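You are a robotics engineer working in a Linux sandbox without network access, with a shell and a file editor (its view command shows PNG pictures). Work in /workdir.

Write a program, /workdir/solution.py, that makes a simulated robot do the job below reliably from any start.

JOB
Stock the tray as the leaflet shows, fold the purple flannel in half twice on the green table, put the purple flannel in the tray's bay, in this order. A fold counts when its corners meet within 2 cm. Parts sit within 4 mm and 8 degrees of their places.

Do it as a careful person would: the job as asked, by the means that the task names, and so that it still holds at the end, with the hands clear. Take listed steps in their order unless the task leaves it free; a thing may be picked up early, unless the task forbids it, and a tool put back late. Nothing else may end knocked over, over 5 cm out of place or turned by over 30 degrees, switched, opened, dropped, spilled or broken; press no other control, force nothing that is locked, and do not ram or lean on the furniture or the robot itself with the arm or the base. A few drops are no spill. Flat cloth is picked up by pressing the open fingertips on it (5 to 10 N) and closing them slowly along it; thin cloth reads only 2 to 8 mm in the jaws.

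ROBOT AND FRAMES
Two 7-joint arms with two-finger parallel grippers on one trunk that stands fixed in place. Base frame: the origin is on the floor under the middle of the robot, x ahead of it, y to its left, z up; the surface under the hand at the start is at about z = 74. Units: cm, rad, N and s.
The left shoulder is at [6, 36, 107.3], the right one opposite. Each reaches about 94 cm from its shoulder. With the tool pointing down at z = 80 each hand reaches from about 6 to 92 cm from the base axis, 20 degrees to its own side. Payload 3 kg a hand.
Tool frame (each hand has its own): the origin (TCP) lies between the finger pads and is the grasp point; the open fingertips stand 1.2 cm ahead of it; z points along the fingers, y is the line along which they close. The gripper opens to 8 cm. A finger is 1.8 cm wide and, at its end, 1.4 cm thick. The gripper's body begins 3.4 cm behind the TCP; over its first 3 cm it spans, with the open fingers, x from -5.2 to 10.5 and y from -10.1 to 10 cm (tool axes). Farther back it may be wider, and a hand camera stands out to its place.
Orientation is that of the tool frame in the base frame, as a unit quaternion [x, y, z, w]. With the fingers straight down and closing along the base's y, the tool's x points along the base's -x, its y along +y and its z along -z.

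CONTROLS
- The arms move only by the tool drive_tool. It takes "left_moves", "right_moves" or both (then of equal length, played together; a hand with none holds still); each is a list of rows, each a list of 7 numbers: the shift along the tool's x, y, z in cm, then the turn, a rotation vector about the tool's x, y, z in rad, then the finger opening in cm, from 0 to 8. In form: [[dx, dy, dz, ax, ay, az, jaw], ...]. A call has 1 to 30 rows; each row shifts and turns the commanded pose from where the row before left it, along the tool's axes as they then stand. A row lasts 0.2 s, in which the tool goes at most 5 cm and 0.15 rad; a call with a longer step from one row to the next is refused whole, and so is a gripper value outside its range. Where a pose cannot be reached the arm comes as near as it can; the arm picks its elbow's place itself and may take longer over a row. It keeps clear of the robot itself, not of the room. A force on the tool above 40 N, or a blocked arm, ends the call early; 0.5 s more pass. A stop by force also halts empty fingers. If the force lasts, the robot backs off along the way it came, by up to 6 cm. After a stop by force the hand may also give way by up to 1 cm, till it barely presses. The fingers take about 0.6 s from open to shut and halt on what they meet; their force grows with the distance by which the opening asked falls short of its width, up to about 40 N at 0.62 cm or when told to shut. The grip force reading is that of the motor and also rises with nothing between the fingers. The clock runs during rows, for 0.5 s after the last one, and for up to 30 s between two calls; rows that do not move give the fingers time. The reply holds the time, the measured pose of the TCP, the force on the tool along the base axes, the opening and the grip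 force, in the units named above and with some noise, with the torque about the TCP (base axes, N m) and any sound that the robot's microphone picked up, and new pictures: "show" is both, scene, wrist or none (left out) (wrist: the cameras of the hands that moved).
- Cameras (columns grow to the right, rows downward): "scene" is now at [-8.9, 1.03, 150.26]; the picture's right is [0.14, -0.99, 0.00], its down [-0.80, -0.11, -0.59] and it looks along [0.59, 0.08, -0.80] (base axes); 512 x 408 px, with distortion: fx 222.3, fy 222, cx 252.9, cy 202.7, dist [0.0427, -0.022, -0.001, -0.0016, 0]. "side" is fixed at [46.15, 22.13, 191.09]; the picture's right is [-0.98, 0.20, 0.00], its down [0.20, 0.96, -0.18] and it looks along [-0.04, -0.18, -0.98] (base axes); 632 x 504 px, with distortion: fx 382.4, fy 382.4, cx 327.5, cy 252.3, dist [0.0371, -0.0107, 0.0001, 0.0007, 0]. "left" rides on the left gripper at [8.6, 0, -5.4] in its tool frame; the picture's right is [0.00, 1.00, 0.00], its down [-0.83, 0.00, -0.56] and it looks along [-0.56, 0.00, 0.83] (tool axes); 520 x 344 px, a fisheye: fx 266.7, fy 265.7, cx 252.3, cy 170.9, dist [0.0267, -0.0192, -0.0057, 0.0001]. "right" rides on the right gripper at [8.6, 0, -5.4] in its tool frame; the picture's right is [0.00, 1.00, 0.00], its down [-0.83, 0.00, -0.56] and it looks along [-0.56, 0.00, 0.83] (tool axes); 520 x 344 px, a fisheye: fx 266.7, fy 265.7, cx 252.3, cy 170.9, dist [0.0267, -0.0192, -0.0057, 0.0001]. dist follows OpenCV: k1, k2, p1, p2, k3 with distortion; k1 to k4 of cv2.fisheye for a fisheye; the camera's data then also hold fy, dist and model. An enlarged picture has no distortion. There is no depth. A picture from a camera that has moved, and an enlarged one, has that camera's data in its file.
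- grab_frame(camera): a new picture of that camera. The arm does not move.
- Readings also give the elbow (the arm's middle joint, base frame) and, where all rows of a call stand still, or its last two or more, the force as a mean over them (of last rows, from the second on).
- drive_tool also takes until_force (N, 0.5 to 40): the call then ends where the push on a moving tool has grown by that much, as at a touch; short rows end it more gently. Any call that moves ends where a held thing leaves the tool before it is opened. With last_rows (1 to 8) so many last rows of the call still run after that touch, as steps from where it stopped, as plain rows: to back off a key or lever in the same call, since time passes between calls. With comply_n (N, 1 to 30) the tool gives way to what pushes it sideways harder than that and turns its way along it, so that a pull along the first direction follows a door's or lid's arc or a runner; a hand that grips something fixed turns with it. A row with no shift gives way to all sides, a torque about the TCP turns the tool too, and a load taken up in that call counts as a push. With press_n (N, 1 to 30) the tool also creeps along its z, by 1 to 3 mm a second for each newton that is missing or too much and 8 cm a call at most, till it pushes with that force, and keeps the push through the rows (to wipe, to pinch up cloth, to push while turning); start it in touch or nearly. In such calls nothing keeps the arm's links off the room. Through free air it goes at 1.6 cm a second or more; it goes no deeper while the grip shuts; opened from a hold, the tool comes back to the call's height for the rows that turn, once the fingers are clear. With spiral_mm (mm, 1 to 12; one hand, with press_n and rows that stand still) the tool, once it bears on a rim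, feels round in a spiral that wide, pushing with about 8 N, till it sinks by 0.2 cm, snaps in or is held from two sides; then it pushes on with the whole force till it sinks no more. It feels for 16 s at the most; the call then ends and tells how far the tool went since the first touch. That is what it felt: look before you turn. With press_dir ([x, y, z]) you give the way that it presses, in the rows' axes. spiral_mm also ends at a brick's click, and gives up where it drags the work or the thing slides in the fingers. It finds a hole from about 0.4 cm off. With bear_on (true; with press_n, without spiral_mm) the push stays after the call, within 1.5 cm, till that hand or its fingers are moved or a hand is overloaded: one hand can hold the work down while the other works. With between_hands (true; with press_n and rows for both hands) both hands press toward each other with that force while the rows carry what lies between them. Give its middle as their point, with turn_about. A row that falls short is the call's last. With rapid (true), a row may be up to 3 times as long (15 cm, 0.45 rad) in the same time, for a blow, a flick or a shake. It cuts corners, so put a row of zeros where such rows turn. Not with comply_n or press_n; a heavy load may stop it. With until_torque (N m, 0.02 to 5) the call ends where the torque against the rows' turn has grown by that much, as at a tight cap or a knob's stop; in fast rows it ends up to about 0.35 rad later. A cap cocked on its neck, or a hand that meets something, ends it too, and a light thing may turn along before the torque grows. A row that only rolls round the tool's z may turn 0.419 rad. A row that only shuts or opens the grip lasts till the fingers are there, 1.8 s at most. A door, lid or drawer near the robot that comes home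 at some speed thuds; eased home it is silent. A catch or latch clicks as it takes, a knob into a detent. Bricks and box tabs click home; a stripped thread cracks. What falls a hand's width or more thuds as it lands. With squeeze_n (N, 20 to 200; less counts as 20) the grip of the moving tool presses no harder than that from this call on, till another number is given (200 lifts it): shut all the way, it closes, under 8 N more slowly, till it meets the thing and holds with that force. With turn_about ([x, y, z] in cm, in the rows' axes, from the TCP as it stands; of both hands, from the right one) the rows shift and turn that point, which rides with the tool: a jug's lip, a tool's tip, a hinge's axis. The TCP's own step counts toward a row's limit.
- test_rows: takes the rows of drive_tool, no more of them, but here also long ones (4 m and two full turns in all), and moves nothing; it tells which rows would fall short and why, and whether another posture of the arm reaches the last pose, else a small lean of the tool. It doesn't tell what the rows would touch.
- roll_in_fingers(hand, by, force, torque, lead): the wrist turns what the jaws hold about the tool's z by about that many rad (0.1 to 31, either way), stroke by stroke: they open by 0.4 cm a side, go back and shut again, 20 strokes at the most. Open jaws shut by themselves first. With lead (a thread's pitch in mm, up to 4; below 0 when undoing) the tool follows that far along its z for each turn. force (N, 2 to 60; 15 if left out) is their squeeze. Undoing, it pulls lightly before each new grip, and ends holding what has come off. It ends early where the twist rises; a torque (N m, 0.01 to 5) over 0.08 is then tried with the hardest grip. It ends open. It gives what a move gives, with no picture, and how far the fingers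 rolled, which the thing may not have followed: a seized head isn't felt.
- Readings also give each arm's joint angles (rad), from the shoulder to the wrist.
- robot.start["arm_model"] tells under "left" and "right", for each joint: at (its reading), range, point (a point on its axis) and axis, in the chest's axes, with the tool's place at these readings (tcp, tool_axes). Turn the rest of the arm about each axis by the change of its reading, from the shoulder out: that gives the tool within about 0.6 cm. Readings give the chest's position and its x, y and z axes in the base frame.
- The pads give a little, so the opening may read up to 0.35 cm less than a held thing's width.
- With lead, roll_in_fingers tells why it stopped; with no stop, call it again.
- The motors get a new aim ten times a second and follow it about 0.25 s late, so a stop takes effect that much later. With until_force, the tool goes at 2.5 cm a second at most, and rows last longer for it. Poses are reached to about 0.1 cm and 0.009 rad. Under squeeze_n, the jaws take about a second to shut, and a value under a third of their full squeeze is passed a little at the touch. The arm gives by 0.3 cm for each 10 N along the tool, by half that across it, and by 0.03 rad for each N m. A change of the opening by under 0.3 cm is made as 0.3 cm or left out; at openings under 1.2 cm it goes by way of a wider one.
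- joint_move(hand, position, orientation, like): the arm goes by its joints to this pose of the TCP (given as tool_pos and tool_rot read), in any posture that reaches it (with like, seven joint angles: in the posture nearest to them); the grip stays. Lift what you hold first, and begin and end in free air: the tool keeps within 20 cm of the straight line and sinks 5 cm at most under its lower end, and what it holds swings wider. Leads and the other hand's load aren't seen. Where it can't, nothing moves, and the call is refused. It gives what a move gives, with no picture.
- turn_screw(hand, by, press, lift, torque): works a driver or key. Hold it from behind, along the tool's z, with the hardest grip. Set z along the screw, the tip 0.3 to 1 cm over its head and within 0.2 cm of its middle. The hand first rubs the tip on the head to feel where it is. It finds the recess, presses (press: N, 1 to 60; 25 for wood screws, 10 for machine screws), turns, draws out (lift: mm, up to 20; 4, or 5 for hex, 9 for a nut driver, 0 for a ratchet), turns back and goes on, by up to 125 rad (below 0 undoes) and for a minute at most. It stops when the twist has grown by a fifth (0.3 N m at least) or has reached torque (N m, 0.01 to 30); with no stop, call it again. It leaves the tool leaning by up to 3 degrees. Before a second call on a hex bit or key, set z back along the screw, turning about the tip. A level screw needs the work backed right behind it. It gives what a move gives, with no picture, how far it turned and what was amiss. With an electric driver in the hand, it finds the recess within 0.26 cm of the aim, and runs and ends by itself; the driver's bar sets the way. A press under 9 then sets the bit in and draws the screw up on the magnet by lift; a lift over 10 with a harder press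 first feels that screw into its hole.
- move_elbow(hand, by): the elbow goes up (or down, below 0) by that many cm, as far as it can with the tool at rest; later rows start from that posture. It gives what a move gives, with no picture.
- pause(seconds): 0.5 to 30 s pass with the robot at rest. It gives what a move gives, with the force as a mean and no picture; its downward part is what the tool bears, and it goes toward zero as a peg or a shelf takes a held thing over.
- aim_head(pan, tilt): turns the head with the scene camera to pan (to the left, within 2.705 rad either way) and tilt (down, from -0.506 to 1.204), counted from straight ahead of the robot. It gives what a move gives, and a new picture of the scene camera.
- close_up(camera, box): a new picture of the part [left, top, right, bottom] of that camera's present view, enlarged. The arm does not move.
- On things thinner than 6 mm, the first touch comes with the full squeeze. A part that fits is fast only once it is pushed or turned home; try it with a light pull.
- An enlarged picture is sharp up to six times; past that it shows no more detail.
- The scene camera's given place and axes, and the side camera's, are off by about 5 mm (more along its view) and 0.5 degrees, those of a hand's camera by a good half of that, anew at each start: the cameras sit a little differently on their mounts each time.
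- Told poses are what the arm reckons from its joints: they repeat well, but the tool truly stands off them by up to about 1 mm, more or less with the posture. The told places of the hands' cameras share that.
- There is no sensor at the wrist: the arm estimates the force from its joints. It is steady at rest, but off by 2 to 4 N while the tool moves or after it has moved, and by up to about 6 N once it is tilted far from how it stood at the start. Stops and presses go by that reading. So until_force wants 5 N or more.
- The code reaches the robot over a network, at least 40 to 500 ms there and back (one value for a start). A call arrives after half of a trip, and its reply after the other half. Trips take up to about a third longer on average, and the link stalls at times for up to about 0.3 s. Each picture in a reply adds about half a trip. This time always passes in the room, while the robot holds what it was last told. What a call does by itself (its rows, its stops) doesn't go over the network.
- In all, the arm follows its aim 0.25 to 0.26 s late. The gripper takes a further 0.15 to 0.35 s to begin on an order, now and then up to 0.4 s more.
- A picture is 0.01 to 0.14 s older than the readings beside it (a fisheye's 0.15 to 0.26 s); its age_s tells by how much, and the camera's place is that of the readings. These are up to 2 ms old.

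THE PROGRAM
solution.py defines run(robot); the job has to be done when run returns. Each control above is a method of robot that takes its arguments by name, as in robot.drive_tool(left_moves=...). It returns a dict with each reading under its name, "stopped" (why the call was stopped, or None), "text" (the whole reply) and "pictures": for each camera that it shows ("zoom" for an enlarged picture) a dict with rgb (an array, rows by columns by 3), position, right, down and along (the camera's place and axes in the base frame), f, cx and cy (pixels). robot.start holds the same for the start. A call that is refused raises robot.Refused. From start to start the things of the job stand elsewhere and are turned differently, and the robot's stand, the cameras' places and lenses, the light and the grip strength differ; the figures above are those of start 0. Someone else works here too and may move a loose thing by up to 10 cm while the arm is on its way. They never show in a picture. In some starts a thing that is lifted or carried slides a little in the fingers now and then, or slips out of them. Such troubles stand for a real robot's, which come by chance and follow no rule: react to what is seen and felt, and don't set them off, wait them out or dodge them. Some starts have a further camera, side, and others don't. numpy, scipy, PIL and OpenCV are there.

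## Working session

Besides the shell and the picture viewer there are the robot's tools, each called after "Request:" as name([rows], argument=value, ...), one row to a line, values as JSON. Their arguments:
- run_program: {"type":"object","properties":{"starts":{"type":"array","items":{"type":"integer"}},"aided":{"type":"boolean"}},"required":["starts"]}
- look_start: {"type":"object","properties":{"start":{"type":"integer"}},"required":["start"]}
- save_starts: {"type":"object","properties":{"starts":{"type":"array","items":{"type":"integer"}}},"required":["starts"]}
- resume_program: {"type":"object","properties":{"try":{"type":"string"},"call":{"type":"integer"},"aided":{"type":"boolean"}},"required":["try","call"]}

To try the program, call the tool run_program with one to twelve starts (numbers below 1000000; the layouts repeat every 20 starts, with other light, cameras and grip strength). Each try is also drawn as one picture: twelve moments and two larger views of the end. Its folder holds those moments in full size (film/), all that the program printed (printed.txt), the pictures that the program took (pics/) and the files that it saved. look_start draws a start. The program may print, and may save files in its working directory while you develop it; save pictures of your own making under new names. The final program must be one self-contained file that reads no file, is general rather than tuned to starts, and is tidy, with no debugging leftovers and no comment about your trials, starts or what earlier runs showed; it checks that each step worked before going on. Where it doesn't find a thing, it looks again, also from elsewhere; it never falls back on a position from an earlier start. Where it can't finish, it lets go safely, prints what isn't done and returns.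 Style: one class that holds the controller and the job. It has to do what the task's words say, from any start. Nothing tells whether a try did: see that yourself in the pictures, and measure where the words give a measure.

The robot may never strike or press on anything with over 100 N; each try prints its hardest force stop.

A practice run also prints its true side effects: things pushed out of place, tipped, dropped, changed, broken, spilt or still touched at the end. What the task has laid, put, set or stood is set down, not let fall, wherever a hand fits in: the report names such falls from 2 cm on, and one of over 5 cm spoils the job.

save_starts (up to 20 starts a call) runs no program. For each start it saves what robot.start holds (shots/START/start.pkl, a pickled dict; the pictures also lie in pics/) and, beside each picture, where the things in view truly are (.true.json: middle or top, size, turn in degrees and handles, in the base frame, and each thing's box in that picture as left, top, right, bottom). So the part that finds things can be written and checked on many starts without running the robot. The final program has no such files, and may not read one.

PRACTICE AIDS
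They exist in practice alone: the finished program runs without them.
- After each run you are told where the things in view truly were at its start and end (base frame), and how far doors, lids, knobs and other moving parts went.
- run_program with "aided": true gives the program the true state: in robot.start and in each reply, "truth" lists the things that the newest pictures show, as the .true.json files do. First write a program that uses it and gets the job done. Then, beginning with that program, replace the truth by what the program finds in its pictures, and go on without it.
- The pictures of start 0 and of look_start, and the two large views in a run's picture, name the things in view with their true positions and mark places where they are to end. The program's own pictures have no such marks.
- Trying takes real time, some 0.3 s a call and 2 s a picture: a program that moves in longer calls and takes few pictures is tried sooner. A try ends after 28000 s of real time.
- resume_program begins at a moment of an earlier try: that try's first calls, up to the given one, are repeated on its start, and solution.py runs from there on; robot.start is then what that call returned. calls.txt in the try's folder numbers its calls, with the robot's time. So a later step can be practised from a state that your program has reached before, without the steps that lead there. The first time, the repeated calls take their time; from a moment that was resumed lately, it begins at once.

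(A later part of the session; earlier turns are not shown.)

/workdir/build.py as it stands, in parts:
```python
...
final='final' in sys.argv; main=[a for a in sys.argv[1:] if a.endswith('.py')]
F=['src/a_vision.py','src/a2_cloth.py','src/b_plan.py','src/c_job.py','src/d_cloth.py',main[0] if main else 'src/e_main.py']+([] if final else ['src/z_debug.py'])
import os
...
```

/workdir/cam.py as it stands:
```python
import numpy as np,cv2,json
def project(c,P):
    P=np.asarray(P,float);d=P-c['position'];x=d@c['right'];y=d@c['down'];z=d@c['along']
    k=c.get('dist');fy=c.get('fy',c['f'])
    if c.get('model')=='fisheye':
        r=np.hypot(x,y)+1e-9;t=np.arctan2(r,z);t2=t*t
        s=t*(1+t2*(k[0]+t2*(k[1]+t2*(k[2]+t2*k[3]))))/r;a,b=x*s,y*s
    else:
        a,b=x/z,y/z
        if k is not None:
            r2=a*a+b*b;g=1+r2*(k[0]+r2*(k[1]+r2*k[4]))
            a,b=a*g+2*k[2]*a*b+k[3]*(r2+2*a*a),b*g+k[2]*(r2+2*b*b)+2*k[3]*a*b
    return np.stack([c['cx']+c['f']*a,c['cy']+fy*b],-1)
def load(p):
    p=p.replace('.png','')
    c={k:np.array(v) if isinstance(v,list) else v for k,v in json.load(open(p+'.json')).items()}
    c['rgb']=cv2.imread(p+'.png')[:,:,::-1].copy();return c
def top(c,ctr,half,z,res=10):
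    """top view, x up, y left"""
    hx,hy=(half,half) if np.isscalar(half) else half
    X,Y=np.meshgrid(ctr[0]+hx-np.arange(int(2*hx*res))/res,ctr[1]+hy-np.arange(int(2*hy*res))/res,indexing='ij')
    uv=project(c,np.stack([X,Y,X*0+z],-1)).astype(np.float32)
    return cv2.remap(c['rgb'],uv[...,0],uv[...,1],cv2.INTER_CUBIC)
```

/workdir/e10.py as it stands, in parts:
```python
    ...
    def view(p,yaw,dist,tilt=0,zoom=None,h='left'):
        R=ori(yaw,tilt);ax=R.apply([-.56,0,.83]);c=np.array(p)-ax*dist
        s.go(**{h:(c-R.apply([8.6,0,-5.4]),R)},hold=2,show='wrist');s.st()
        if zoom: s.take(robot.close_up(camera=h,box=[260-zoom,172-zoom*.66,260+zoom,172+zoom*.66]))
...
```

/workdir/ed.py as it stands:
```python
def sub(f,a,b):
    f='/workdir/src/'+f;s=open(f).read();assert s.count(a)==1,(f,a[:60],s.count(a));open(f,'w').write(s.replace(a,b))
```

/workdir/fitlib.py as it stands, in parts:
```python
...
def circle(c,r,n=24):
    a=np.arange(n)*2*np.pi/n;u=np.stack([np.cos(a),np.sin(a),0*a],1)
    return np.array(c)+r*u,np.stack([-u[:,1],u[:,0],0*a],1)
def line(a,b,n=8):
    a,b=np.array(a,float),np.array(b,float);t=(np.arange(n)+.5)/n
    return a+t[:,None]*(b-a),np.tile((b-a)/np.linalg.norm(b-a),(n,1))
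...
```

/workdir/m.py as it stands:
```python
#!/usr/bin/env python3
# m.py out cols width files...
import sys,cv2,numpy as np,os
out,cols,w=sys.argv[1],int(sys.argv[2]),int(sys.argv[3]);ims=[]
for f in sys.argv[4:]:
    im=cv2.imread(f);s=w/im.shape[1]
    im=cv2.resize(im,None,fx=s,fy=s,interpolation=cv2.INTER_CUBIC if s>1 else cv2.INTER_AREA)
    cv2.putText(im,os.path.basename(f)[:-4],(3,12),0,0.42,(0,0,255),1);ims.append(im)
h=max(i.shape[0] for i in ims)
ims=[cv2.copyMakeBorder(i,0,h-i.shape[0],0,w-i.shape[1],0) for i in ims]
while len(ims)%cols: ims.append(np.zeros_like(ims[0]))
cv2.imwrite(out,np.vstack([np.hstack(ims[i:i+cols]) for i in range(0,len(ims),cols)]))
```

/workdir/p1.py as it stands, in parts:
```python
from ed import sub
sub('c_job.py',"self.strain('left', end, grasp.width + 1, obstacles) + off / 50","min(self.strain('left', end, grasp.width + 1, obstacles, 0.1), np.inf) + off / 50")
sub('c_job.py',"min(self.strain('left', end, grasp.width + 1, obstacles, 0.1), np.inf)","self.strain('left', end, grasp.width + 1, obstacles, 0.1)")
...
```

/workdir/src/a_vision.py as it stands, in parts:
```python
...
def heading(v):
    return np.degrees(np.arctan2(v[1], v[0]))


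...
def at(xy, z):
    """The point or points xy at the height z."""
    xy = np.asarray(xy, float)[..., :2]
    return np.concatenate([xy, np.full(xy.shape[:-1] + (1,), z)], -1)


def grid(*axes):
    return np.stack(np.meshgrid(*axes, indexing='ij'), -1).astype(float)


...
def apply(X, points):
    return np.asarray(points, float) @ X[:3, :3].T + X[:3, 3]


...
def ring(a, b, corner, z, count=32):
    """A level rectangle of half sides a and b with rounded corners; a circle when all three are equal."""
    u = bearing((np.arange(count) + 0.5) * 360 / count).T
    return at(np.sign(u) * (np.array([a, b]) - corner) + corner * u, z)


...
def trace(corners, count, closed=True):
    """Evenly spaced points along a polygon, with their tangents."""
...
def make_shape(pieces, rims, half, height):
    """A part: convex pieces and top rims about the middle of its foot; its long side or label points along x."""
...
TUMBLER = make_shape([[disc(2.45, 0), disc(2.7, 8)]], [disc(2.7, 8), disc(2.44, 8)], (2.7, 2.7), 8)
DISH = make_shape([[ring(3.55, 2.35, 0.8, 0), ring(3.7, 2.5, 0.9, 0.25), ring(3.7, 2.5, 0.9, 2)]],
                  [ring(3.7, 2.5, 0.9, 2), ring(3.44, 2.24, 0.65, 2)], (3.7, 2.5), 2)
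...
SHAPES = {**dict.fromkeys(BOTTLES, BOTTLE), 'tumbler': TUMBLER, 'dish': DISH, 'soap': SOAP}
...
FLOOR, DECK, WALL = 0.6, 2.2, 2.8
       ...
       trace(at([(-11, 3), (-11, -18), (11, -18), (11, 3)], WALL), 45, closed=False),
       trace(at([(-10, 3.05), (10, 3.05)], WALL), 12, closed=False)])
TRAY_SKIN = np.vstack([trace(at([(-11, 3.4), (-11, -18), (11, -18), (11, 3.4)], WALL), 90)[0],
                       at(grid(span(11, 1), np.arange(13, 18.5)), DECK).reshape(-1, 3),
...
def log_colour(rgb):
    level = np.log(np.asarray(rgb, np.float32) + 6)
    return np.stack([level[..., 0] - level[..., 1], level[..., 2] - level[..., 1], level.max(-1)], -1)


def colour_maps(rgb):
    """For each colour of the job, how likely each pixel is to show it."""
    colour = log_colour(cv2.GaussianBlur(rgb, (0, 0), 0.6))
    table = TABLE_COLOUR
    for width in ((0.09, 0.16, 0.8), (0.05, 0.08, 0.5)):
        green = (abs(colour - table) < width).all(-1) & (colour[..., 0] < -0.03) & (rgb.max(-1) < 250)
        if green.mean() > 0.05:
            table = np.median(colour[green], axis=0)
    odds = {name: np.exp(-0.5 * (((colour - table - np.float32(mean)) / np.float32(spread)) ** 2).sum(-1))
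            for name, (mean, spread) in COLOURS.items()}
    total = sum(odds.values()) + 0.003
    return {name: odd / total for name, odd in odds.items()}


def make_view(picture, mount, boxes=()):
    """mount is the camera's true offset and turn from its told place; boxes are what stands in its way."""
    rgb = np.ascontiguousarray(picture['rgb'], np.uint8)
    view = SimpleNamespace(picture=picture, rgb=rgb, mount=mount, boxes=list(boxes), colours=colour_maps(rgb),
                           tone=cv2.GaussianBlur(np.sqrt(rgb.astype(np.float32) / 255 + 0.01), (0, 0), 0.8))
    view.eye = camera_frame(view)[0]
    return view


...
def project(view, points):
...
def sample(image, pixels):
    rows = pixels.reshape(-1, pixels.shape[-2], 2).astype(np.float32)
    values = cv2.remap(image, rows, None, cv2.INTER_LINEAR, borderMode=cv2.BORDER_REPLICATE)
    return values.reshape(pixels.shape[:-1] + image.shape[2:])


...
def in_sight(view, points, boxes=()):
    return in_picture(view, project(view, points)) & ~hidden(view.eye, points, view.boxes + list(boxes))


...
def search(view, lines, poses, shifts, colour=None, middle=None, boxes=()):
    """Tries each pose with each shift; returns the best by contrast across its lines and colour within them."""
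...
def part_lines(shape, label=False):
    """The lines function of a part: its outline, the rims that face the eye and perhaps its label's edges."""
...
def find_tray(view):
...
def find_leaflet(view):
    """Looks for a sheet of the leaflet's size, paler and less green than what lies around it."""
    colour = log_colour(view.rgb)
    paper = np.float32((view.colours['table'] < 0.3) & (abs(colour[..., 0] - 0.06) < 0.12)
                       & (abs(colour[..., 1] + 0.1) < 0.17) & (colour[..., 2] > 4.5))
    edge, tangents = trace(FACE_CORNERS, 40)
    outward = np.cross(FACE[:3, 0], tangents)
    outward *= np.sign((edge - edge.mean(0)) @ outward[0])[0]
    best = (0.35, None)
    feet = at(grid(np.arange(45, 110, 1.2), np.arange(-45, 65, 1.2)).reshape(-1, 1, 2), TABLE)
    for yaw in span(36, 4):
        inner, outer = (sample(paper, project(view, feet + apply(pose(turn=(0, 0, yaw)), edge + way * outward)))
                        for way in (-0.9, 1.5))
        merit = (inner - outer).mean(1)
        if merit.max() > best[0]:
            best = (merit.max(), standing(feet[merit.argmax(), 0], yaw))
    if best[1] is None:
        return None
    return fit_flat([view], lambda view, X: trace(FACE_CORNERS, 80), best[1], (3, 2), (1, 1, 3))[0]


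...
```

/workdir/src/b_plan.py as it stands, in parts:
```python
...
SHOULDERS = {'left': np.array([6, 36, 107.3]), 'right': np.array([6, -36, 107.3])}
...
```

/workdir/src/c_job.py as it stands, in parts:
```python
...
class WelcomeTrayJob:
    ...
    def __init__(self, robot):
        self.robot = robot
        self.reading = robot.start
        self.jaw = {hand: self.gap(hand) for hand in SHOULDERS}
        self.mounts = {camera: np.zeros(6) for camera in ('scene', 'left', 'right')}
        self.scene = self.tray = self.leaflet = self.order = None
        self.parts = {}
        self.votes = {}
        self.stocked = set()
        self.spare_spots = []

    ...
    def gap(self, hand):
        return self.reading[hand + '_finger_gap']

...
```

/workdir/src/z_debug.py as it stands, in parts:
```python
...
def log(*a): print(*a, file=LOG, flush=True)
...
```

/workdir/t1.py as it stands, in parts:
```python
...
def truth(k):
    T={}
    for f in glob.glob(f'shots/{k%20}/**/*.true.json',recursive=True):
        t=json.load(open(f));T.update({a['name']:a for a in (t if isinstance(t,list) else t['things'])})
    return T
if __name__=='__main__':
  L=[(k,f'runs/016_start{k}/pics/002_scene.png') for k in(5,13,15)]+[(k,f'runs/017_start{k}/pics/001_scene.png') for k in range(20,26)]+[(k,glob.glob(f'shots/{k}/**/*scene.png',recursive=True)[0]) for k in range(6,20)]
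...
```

```bash
cd /workdir; cat > dv.py <<'EOF'
# view dumps: python3 dv.py run_dir 'regex' [max] -> v/a.png ; draws model lines
import sys,pickle,glob,re,cv2,numpy as np
src=open('src/a_vision.py').read()+(open('src/a2_cloth.py').read() if glob.glob('src/a2_cloth.py') else '');exec(src)
def load(f):
    d=pickle.load(open(f,'rb'));p=dict(d['picture']);p['rgb']=cv2.imdecode(p['rgb'],1);d['view']=make_view(p,d['mount'],d['boxes']);return d
def draw(d,z=1.5):
    v=d['view'];im=cv2.resize(v.rgb,None,fx=z,fy=z,interpolation=cv2.INTER_CUBIC)
    if d['X'] is not None and (d['name'] in SHAPES or d['name']=='tray'):
        L=tray_lines if d['name']=='tray' else part_lines(SHAPES[d['name']])
        P=apply(d['X'],L(v,d['X'])[0]);s=in_sight(v,P)
        for q,ok in zip(project(v,P),s): cv2.circle(im,tuple(int(t) for t in (q+.5)*z),1,(255,0,0) if ok else (0,0,255),-1)
    return im
if __name__=='__main__':
    run=sys.argv[1];L=open(run+'/log.txt','rb').read();out=[]
    for f in sorted(glob.glob(run+'/d*.pkl')):
        n=pickle.load(open(f,'rb'))['line'];line=L[:n].decode().splitlines()[-1]
        if re.search(sys.argv[2],line+' '+f[-8:]):
            print(f[-8:],line[:100]);im=draw(load(f),1.2);cv2.putText(im,f[-8:-4],(5,20),0,.6,(255,255,0),2);out.append(im)
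            if len(out)>=int(sys.argv[3]) if len(sys.argv)>3 else 4: break
    while len(out)%2: out.append(out[0]*0)
    cv2.imwrite('v/a.png',np.vstack([np.hstack(out[i:i+2]) for i in range(0,len(out),2)])[...,::-1])
EOF
sed -i 's/if len(out)>=int(sys.argv\[3\]) if len(sys.argv)>3 else 4: break/if len(out)>=(int(sys.argv[3]) if len(sys.argv)>3 else 4): break/' dv.py
python3 dv.py runs/021_start29 'tray 0.33|dish 0.62' 2; cp v/a.png v/a1.png; python3 dv.py runs/021_start32 'tray 0.13|soap 0.79' 2; cp v/a.png v/a2.png; python3 m.py v/a.png 1 1248 v/a1.png v/a2.png; ls runs/021_start27/pics
```

```text
d065.pkl   tray 0.33 E[-1.01  9.33  0.  ] y12 t0/0
d066.pkl   sight dish 0.62 E[0.01 0.78 0.  ] y-1 t0/0
d048.pkl   tray 0.13 E[10.11  3.73  0.  ] y19 t0/0
d050.pkl   sight soap 0.79 E[0.54 0.13 0.  ] y0 t0/0
000_left.json
000_left.png
000_right.json
000_right.png
000_scene.json
000_scene.png
000_side.json
000_side.png
004_scene.json
004_scene.png
005_scene.json
005_scene.png
006_scene.json
006_scene.png
007_scene.json
007_scene.png
008_scene.json
008_scene.png
009_scene.json
009_scene.png
010_scene.json
010_scene.png
011_scene.json
011_scene.png
```

View /workdir/v/a.png

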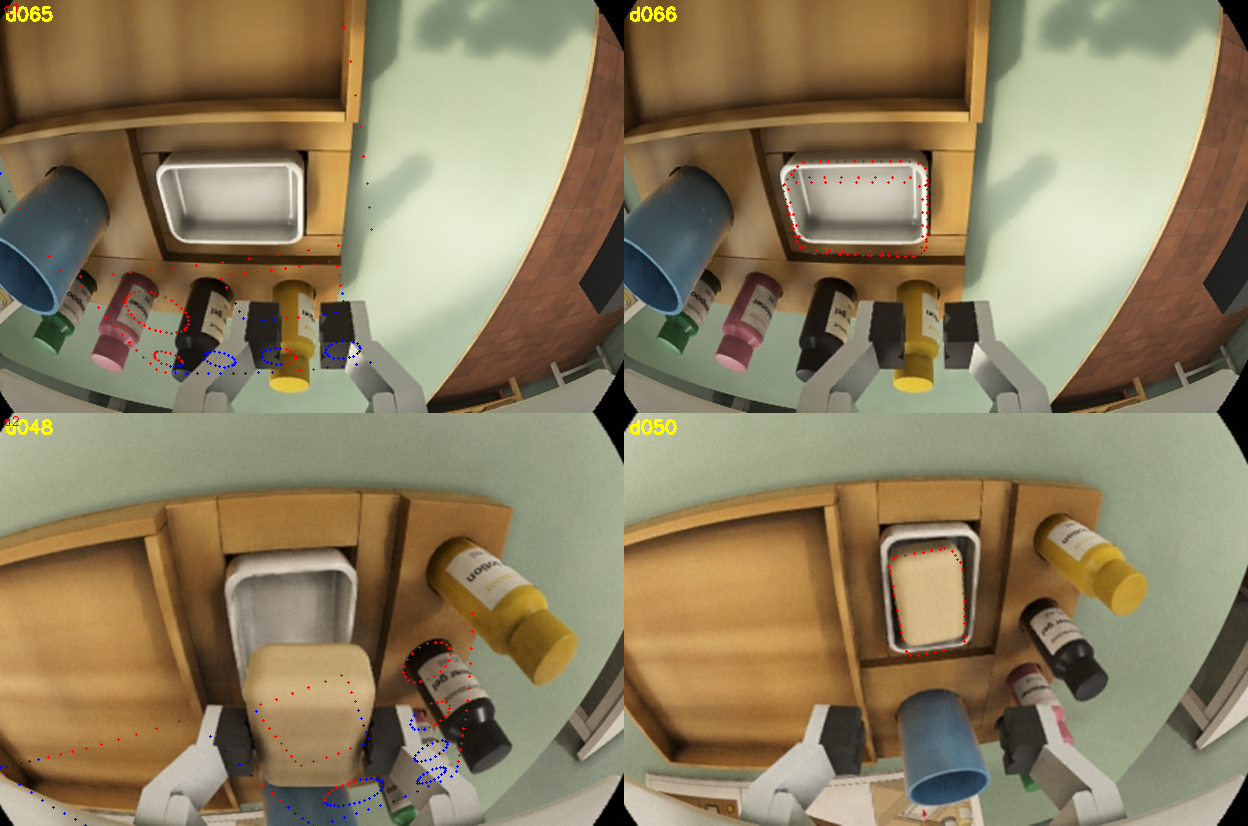

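```bash
cd /workdir; cat > t3.py <<'EOF'
from dv import *
fs=sorted(glob.glob('runs/021_start32/d*.pkl'))
out=[]
for f,z in (('runs/021_start32/d049.pkl',2.2),('runs/021_start32/d049.pkl',2.8),('runs/021_start29/d065.pkl',2.2),('runs/021_start29/d065.pkl',2.8)):
    d=load(f);v=d['view'];T=d['tray']
    xs=np.arange(4,-13,-.03);ys=np.arange(19,-2,-.03)
    P=at(grid(xs,ys),z);im=sample(v.rgb,project(v,apply(T,P))).copy()
    for x in range(-12,4,1): r=int((4-x)/.03);cv2.line(im,(0,r),(12,r),(255,0,0));cv2.putText(im,str(x),(14,r+4),0,.35,(255,0,0));
    for y in range(-1,19,1): c=int((19-y)/.03);cv2.line(im,(c,0),(c,12),(255,0,0));cv2.putText(im,str(y),(c-5,24),0,.35,(255,0,0))
    for x in range(-12,4,1):
        for y in range(-1,19,1): cv2.circle(im,(int((19-y)/.03),int((4-x)/.03)),1,(0,0,255),-1)
    out.append(im)
cv2.imwrite('v/a.png',np.vstack([np.hstack(out[:2]),np.hstack(out[2:])])[...,::-1])
EOF
python3 t3.py; python3 m.py v/b.png 2 1024 runs/021_start27/pics/005_scene.png runs/021_start27/pics/011_scene.png
```

```text
(no output)
```

View /workdir/v/a.png

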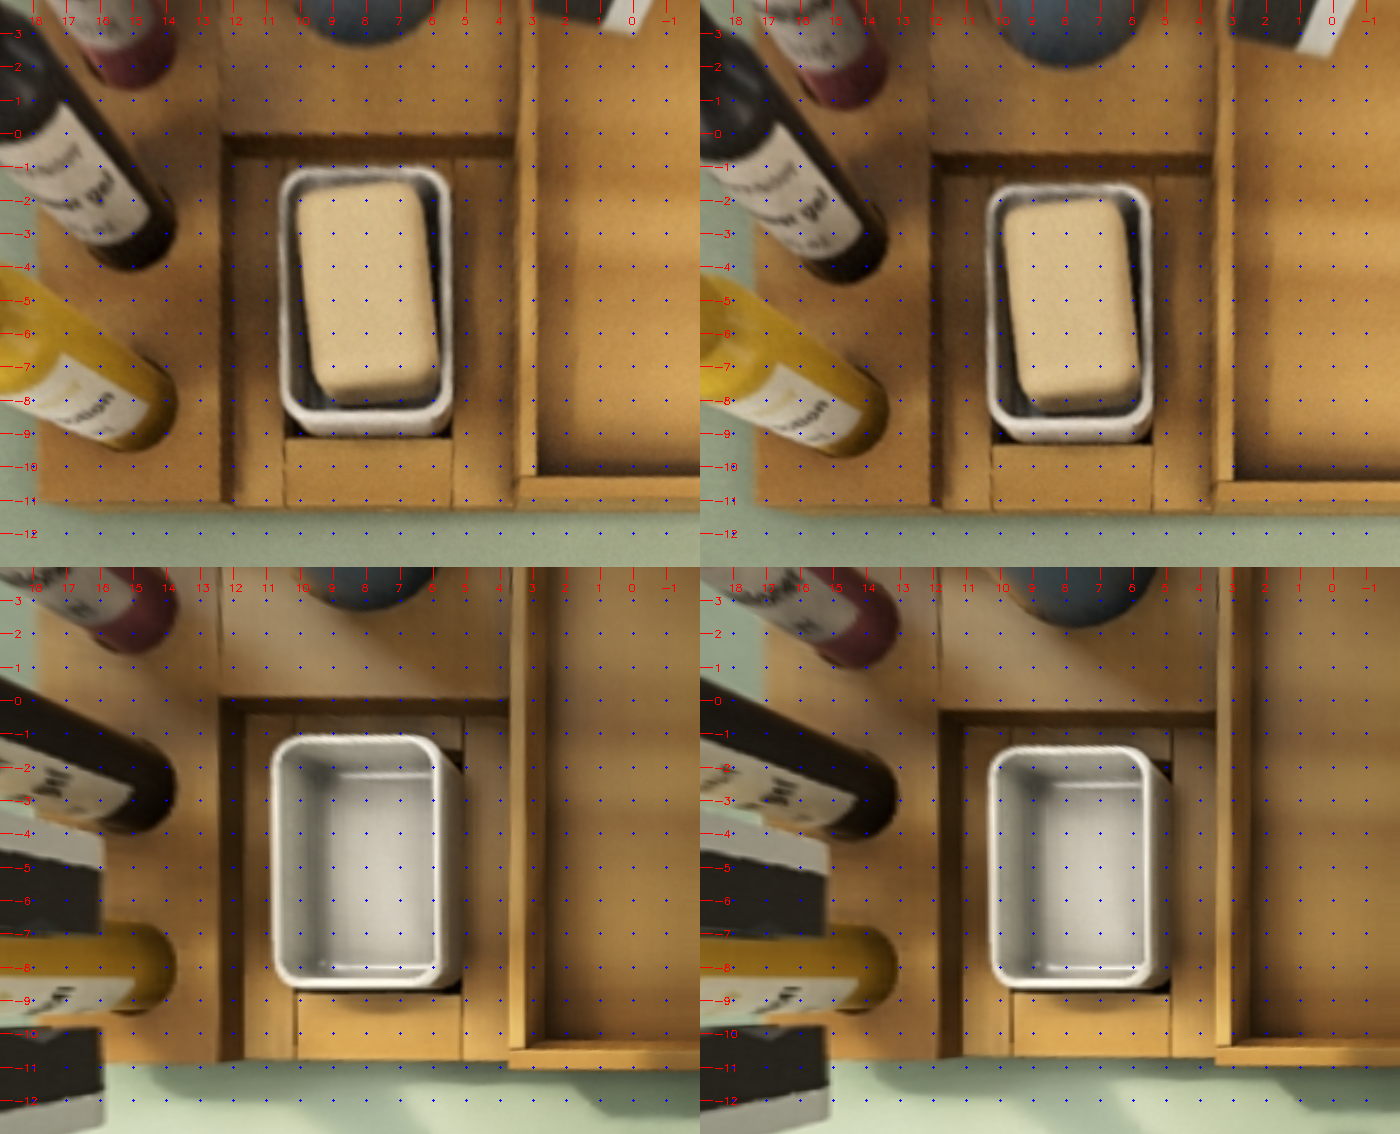

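View /workdir/v/b.png

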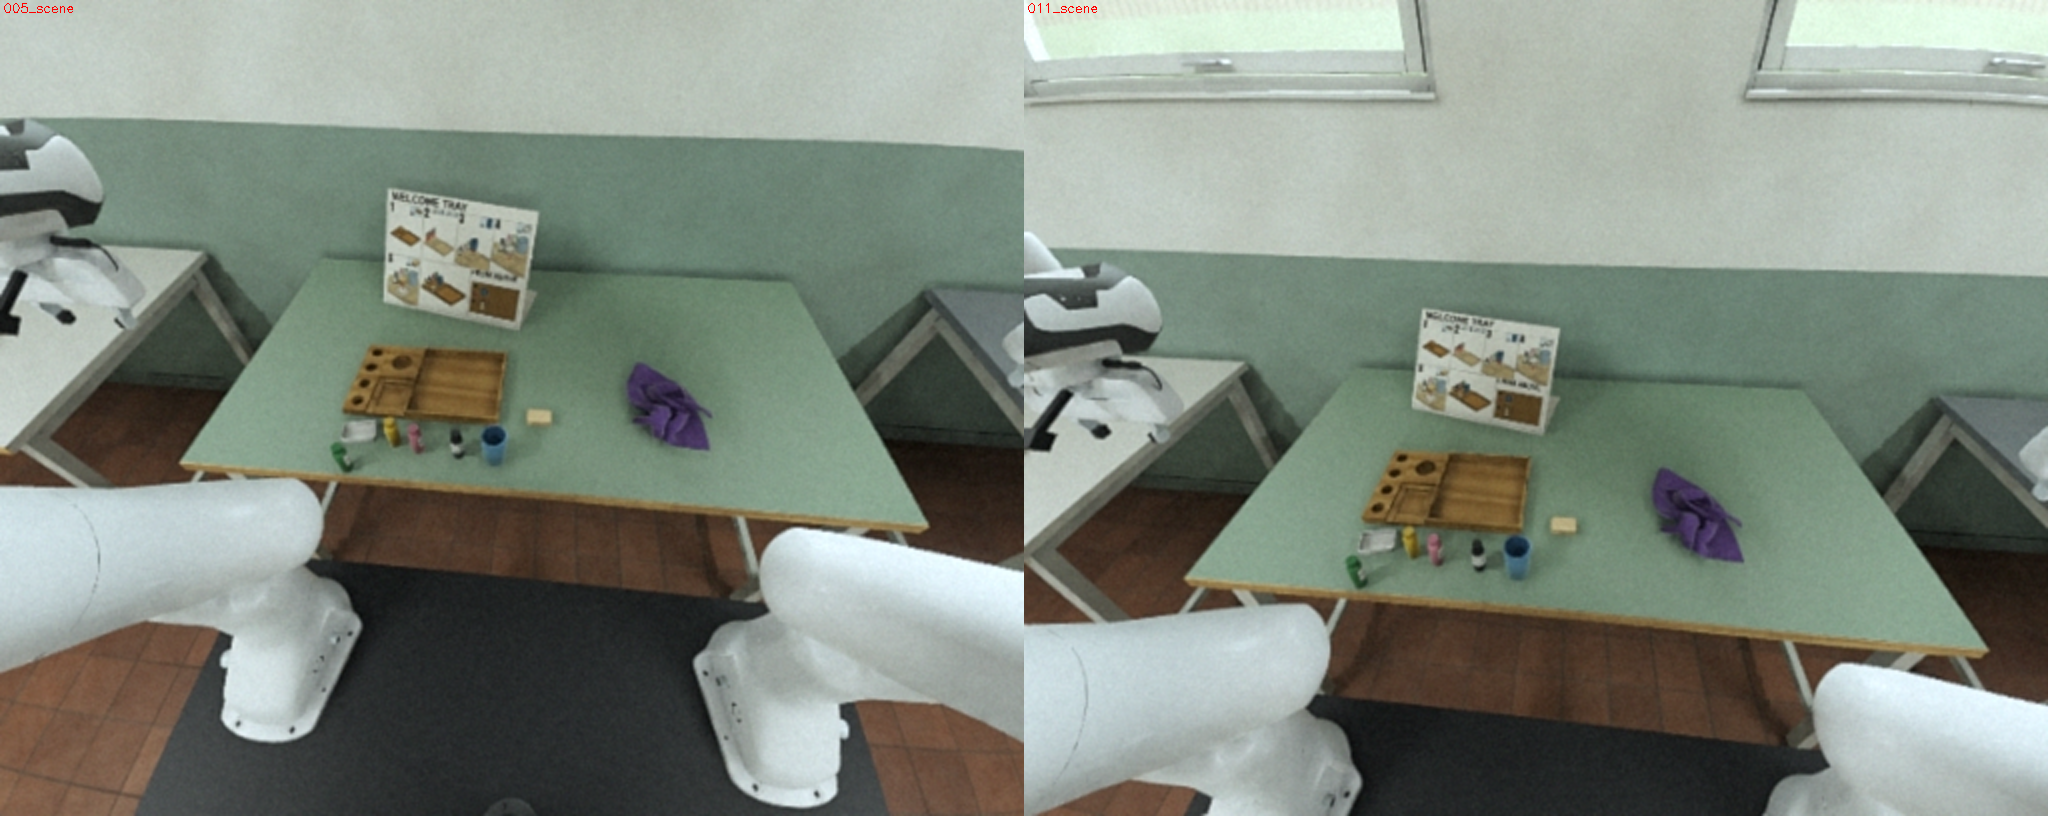

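Request:
save_starts(starts=[100,101,102,103,104,105,106,107,108,109,110,111,112,113,114,115,116,117,118,119])

```text
shots/100: start.pkl, pics/000_scene.true.json, pics/000_right.true.json, pics/000_left.true.json, pics/000_side.true.json
shots/101: start.pkl, pics/000_scene.true.json, pics/000_right.true.json, pics/000_left.true.json, pics/000_side.true.json
shots/102: start.pkl, pics/000_scene.true.json, pics/000_right.true.json, pics/000_left.true.json, pics/000_side.true.json
shots/103: start.pkl, pics/000_scene.true.json, pics/000_right.true.json, pics/000_left.true.json, pics/000_side.true.json
shots/104: start.pkl, pics/000_scene.true.json, pics/000_right.true.json, pics/000_left.true.json, pics/000_side.true.json
shots/105: start.pkl, pics/000_scene.true.json, pics/000_right.true.json, pics/000_left.true.json, pics/000_side.true.json
shots/106: start.pkl, pics/000_scene.true.json, pics/000_right.true.json, pics/000_left.true.json, pics/000_side.true.json
shots/107: start.pkl, pics/000_scene.true.json, pics/000_right.true.json, pics/000_left.true.json, pics/000_side.true.json
shots/108: start.pkl, pics/000_scene.true.json, pics/000_right.true.json, pics/000_left.true.json, pics/000_side.true.json
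shots/109: start.pkl, pics/000_scene.true.json, pics/000_right.true.json, pics/000_left.true.json, pics/000_side.true.json
shots/110: start.pkl, pics/000_scene.true.json, pics/000_right.true.json, pics/000_left.true.json, pics/000_side.true.json
shots/111: start.pkl, pics/000_scene.true.json, pics/000_right.true.json, pics/000_left.true.json, pics/000_side.true.json
shots/112: start.pkl, pics/000_scene.true.json, pics/000_right.true.json, pics/000_left.true.json, pics/000_side.true.json
shots/113: start.pkl, pics/000_scene.true.json, pics/000_right.true.json, pics/000_left.true.json, pics/000_side.true.json
shots/114: start.pkl, pics/000_scene.true.json, pics/000_right.true.json, pics/000_left.true.json, pics/000_side.true.json
shots/115: start.pkl, pics/000_scene.true.json, pics/000_right.true.json, pics/000_left.true.json, pics/000_side.true.json
shots/116: start.pkl, pics/000_scene.true.json, pics/000_right.true.json, pics/000_left.true.json, pics/000_side.true.json
shots/117: start.pkl, pics/000_scene.true.json, pics/000_right.true.json, pics/000_left.true.json, pics/000_side.true.json
shots/118: start.pkl, pics/000_scene.true.json, pics/000_right.true.json, pics/000_left.true.json, pics/000_side.true.json
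shots/119: start.pkl, pics/000_scene.true.json, pics/000_right.true.json, pics/000_left.true.json, pics/000_side.true.json
```

```bash
cd /workdir; cat t1.py
```

```text
import sys,glob,json,pickle,time,re
exec(open('src/a_vision.py').read())
from cam import load
np.set_printoptions(precision=2,suppress=True,linewidth=200)
NM={'yellow':'little yellow bottle','black':'little black bottle','pink':'little pink bottle','green':'little green bottle','tumbler':'blue tumbler','dish':'soap dish','soap':'guest soap'}
def truth(k):
    T={}
    for f in glob.glob(f'shots/{k%20}/**/*.true.json',recursive=True):
        t=json.load(open(f));T.update({a['name']:a for a in (t if isinstance(t,list) else t['things'])})
    return T
if __name__=='__main__':
  L=[(k,f'runs/016_start{k}/pics/002_scene.png') for k in(5,13,15)]+[(k,f'runs/017_start{k}/pics/001_scene.png') for k in range(20,26)]+[(k,glob.glob(f'shots/{k}/**/*scene.png',recursive=True)[0]) for k in range(6,20)]
  for k,f in L:
    T=truth(k);t0=time.time();v=make_view(load(f),np.zeros(6));X=find_tray(v);Lf=find_leaflet(v);o=f'{k} '
    e=np.zeros(2)
    if X is not None: e=X[:2,3]-T['welcome tray']['centre'][:2];o+=f'tray {e} {heading(X[:,0]):.0f}'
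    B=[]
    if Lf is not None:
        B=[(Lf@FACE,(0,-21,0),(1,21,30))]
        if 'leaflet' in T:o+=f" leaf {apply(Lf,[9.6,0,0])[:2]-T['leaflet']['centre'][:2]} {heading(Lf[:,0])-T['leaflet']['yaw']-90:.0f}"
    else:o+=' NOLEAF'
    for n in NM:
        c=[match_part(v,n,xy,TABLE,boxes=B) for xy in colour_spots(v,n,np.array([52,5]),(34,68),B)]
        if not c or NM[n] not in T:o+=f' {n}:NONE';continue
        q,Y=max(c,key=lambda c:c[0]);d=norm(Y[:2,3]-e-T[NM[n]]['centre'][:2]);o+=f' {n[:2]} {q:.2f}/{d:.1f}'+('!!' if d>1.2 else '')
    print(o,f'{time.time()-t0:.1f}s')
    if '016' in f: print(read_leaflet(make_view(load(sorted(glob.glob(f[:-13]+'*zoom.png'))[2]),np.zeros(6)),Lf))
```

```bash
cd /workdir; cat > t4.py <<'EOF'
from dv import *
out=[]
for run in ('runs/021_start32','runs/021_start31'):
  L=open(run+'/log.txt','rb').read();k=0
  for f in sorted(glob.glob(run+'/d*.pkl')):
    d=pickle.load(open(f,'rb'));line=L[:d['line']].decode().splitlines()[-1]
    if d['name']=='dish' and 'held' in line and k<2:
        k+=1;d=load(f);v=d['view'];t=d['truth']['soap dish'];X=d['X'].copy();X[:3,3]+=np.array(t['centre'])-apply(X,DISH.middle)
        z=4;im=cv2.resize(v.rgb,None,fx=z,fy=z,interpolation=cv2.INTER_CUBIC)
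        for Y,c in((X,(0,200,0)),(d['X'],(255,0,0))):
            P=apply(Y,part_lines(DISH)(v,Y)[0]);Q=(project(v,P)+.5)*z
            for q in Q: cv2.circle(im,tuple(int(t) for t in q),2,c,-1)
        c=Q.mean(0).astype(int);im=cv2.copyMakeBorder(im,400,400,400,400,0)[c[1]+400-280:c[1]+400+280,c[0]+400-380:c[0]+400+380];out.append(im);print(f,line)
cv2.imwrite('v/a.png',np.vstack([np.hstack(out[:2]),np.hstack(out[2:])])[...,::-1])
EOF
python3 t4.py
```

```text
runs/021_start32/d038.pkl   held 0.65 0.71 0.56 dev [-0.14 -0.05  0.05][-0. -1. -0.] E[-0.19  0.06 -0.08] y0 t1/0
runs/021_start32/d039.pkl   held 0.74 0.75 0.76 dev [-0.21  0.04 -0.01][-0. -0.  0.] E[-0.05  0.24 -0.04] y-0 t0/0
runs/021_start31/d053.pkl   held 0.62 0.49 0.50 dev [-0.14 -0.17  0.12][ 0.  1. -0.] E[-0.26 -0.14 -0.15] y-0 t1/0
runs/021_start31/d054.pkl   held 0.58 0.77 0.77 dev [-0.1   0.08  0.11][-0.  1.  0.] E[-0.03  0.2  -0.03] y0 t1/0
```

View /workdir/v/a.png

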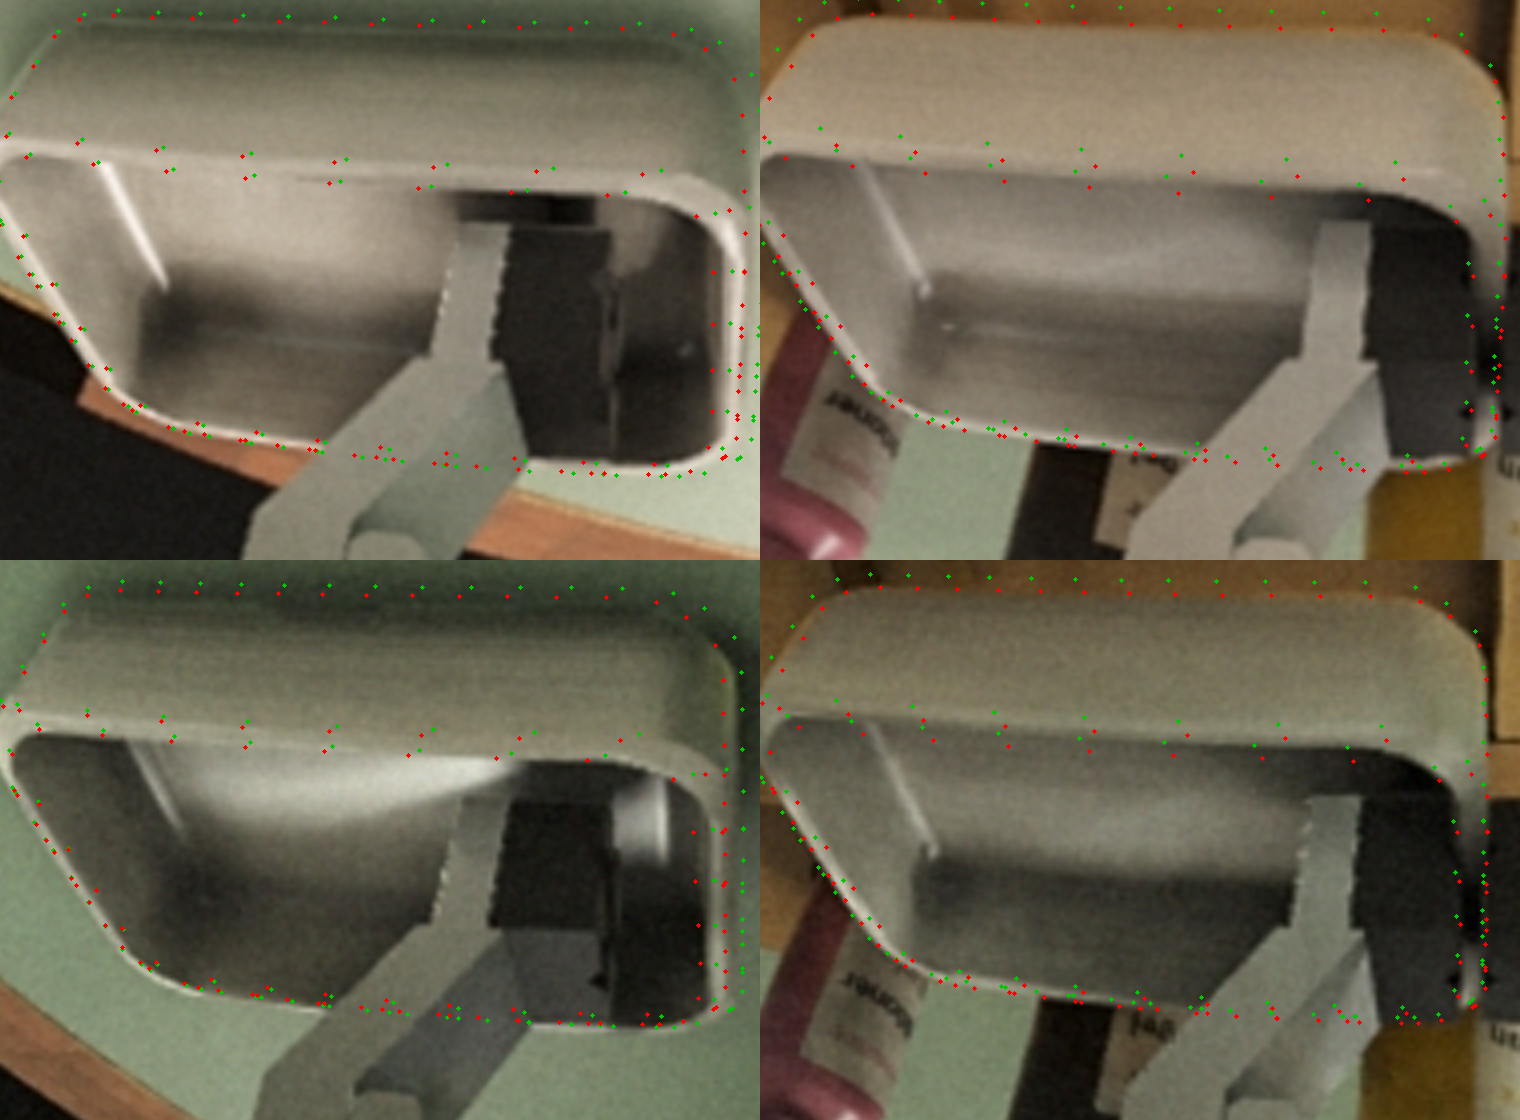

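```bash
cd /workdir; cat > p2.py <<'EOF'
from ed import sub
sub('c_job.py',"self.jaw = {hand: self.gap(hand) for hand in SHOULDERS}","self.jaw = dict.fromkeys(SHOULDERS, 8.0)")
sub('a_vision.py',"DISH = make_shape([[ring(3.55, 2.35, 0.8, 0), ring(3.7, 2.5, 0.9, 0.25), ring(3.7, 2.5, 0.9, 2)]],","DISH = make_shape([[ring(3.5, 2.3, 0.8, 0), ring(3.65, 2.45, 0.9, 0.25), ring(3.7, 2.5, 0.9, 2)]],")
sub('a_vision.py',"""       trace(at([(-10, 3.05), (10, 3.05)], WALL), 12, closed=False)])
""","""       trace(at([(-10.45, -17), (-10.45, 3.05), (10, 3.05)], WALL), 28, closed=False),
       trace(at([(-10.9, 12.4), (0, 12.4), (0, 3.8)], DECK), 28, closed=False)])
TRAY_BLOCKS = (((-11, 12.4, 0), (11, 18, DECK)), ((0, 3, 0), (11, 12.4, DECK)), ((-11, 3, 0), (0, 12.4, 1.4)))
""")
sub('a_vision.py','''def colour_maps(rgb):
    """For each colour of the job, how likely each pixel is to show it."""
    colour = log_colour(cv2.GaussianBlur(rgb, (0, 0), 0.6))
''','''def relative_colour(rgb):
    """The picture's colours relative to that of the green table, which takes the camera's cast out."""
    colour = log_colour(cv2.GaussianBlur(rgb, (0, 0), 0.6))
''')
sub('a_vision.py',"""    odds = {name: np.exp(-0.5 * (((colour - table - np.float32(mean)) / np.float32(spread)) ** 2).sum(-1))
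""",'''    return colour - table


def colour_maps(colour):
    """For each colour of the job, how likely each pixel is to show it."""
    odds = {name: np.exp(-0.5 * (((colour - np.float32(mean)) / np.float32(spread)) ** 2).sum(-1))
''')
sub('a_vision.py',"""    view = SimpleNamespace(picture=picture, rgb=rgb, mount=mount, boxes=list(boxes), colours=colour_maps(rgb),
                           tone=cv2.GaussianBlur(np.sqrt(rgb.astype(np.float32) / 255 + 0.01), (0, 0), 0.8))
""","""    view = SimpleNamespace(picture=picture, rgb=rgb, mount=mount, boxes=list(boxes), colour=relative_colour(rgb),
                           tone=cv2.GaussianBlur(np.sqrt(rgb.astype(np.float32) / 255 + 0.01), (0, 0), 0.8))
    view.colours = colour_maps(view.colour)
""")
sub('a_vision.py',"""    colour = log_colour(view.rgb)
    paper = np.float32((view.colours['table'] < 0.3) & (abs(colour[..., 0] - 0.06) < 0.12)
                       & (abs(colour[..., 1] + 0.1) < 0.17) & (colour[..., 2] > 4.5))
""","""    paper = np.float32((abs(view.colour - (0.17, 0.04, 0.2)) < (0.11, 0.17, 0.7)).all(-1))
""")
EOF
python3 p2.py; cat > t5.py <<'EOF'
from t1 import *
L=[(k,f'runs/021_start{k}/pics/005_scene.png') for k in(27,29,31,32)]+[(k,f'runs/017_start{k}/pics/001_scene.png') for k in range(20,26)]+[(k,f'shots/{k}/pics/000_scene.png') for k in list(range(20))+list(range(100,120))]
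for k,f in L:
    T=truth(k);v=make_view(load(f),np.zeros(6));X=find_tray(v);Lf=find_leaflet(v);o=f'{k} '
    tab=(log_colour(cv2.GaussianBlur(v.rgb,(0,0),.6))-v.colour)[0,0];o+=str(tab)
    if X is not None: e=X[:2,3]-T['welcome tray']['centre'][:2];o+=f' tray {e} {heading(X[:,0]):.0f}'
    else:o+=' NOTRAY'
    if Lf is not None:
        if 'leaflet' in T:o+=f" leaf {apply(Lf,[9.6,0,0])[:2]-T['leaflet']['centre'][:2]} {heading(Lf[:,0])-T['leaflet']['yaw']-90:.0f}"
    else:o+=' NOLEAF'
    print(o)
EOF
python3 t5.py
```

```text
27 [-0.05 -0.04  5.31] NOTRAY NOLEAF
29 [-0.11 -0.19  4.8 ] tray [1.02 1.11] -0
31 [-0.09 -0.19  4.67] tray [-1.17 -0.59] -0
32 [-0.05 -0.14  5.03] tray [0.65 0.5 ] -1 leaf [1.21 0.39] 1
20 [-0.06 -0.2   5.04] tray [0.08 0.67] -1 leaf [1.   0.56] -0
21 [-0.13 -0.08  5.12] tray [-1.51  0.22] -1
22 [-0.09 -0.19  4.81] tray [ 0.08 -0.34] -1 leaf [ 0.81 -0.48] 0
23 [-0.08 -0.18  4.95] tray [-1.1  -0.17] -1 leaf [-0.59  0.08] 0
24 [-0.1  -0.15  4.89] tray [-0.12  1.08] 0 leaf [0.65 1.27] 1
25 [-0.04 -0.22  4.68] tray [ 1.14 -0.03] -1 leaf [ 2.17 -0.57] 1
0 [-0.09 -0.14  5.15] tray [0.96 1.44] -1 leaf [1.82 1.25] 0
1 [-0.08 -0.13  5.11] tray [1.91 2.11] -1
2 [-0.07 -0.13  5.09] tray [0.54 0.68] -1 leaf [1.26 0.22] 0
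3 [-0.07 -0.13  4.95] tray [ 0.5  -0.73] -1 leaf [ 1.35 -0.89] 1
4 [-0.11 -0.1   5.14] tray [-0.62 -0.03] -1 leaf [-0.05 -0.02] 0
5 [-0.12 -0.2   4.84] tray [0.38 0.43] -0 leaf [1.21 0.26] 2
6 [-0.15 -0.1   4.78] tray [-0.55  0.64] -1
7 [-0.07 -0.15  4.76] tray [-0.06 -0.42] -0 leaf [ 0.64 -0.15] 2
8 [-0.06 -0.24  4.81] tray [-0.07  1.16] -1 leaf [0.39 1.03] -0
9 [-0.13 -0.11  5.19] tray [ 3.46 -7.04] -95
10 [-0.09 -0.14  5.15] tray [0.04 1.67] -1
11 [-0.07 -0.14  5.12] tray [-0.12  1.15] -0
12 [-0.12 -0.13  4.91] tray [ 0.95 -0.05] -1 leaf [ 1.76 -0.56] 0
13 [-0.09 -0.12  4.97] tray [0.64 0.95] -1 leaf [2.57 0.44] 1
14 [-0.09 -0.19  5.05] tray [0.05 0.5 ] -1 leaf [ 0.97 -0.05] 1
15 [-0.13 -0.18  4.81] tray [0.74 0.45] -1
16 [-0.04 -0.24  4.74] tray [-0.61 -0.25] -0 leaf [-0.16  0.06] 1
17 [-0.09 -0.17  5.02] tray [0.94 1.08] -1
18 [-0.08 -0.24  4.95] tray [-0.61 -0.25] -1 leaf [-0.47 -0.52] -1
19 [-0.12 -0.1   5.09] tray [1.39 1.38] -2
100 [-0.09 -0.14  5.02] tray [-0.99 -0.05] -1 leaf [-0.41 -0.14] 1
101 [-0.04 -0.2   5.21] tray [0.97 0.66] -1
102 [-0.08 -0.2   5.02] tray [-0.01  0.23] -0 leaf [0.59 0.24] 0
103 [-0.08 -0.14  5.14] tray [-0.03 -0.12] -1 leaf [ 0.46 -0.  ] 1
104 [-0.09 -0.09  5.29] tray [-2.12 -2.75] -5 leaf [0.54 0.31] 0
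105 [-0.09 -0.17  4.91] tray [0.79 1.51] -0 leaf [1.56 1.39] 1
106 [-0.15 -0.09  4.88] tray [-0.89 -0.42] -0
107 [-0.12 -0.15  4.9 ] tray [-0.32  0.02] -1 leaf [ 0.25 -0.21] 1
108 [-0.1  -0.18  4.7 ] tray [0.98 1.45] -1 leaf [1.76 1.38] 1
109 [-0.06 -0.16  5.11] tray [-2.91 -3.21] 0
110 [-0.09 -0.19  4.95] tray [-0.77  1.99] -1
111 [-0.04 -0.23  5.16] tray [-1.69 -2.21] 1
112 [-0.06 -0.18  4.98] tray [-0.13 -0.01] -1 leaf [ 0.64 -0.21] 0
113 [-0.06 -0.01  5.25] tray [ 0.58 -0.35] -1 NOLEAF
114 [-0.13 -0.07  5.03] tray [-0.13  0.13] -1 leaf [ 0.4  -0.03] 1
115 [-0.07 -0.14  5.07] tray [ 0.38 -0.19] -1
116 [-0.08 -0.18  4.65] tray [-0.15  0.8 ] -1 leaf [0.41 0.94] 1
117 [-0.1  -0.18  4.96] tray [-0.15  0.56] -1
118 [-0.04 -0.24  4.75] tray [0.83 1.2 ] -0 leaf [1.54 0.57] -0
119 [-0.11 -0.09  5.14] tray [0.49 0.86] -1
```

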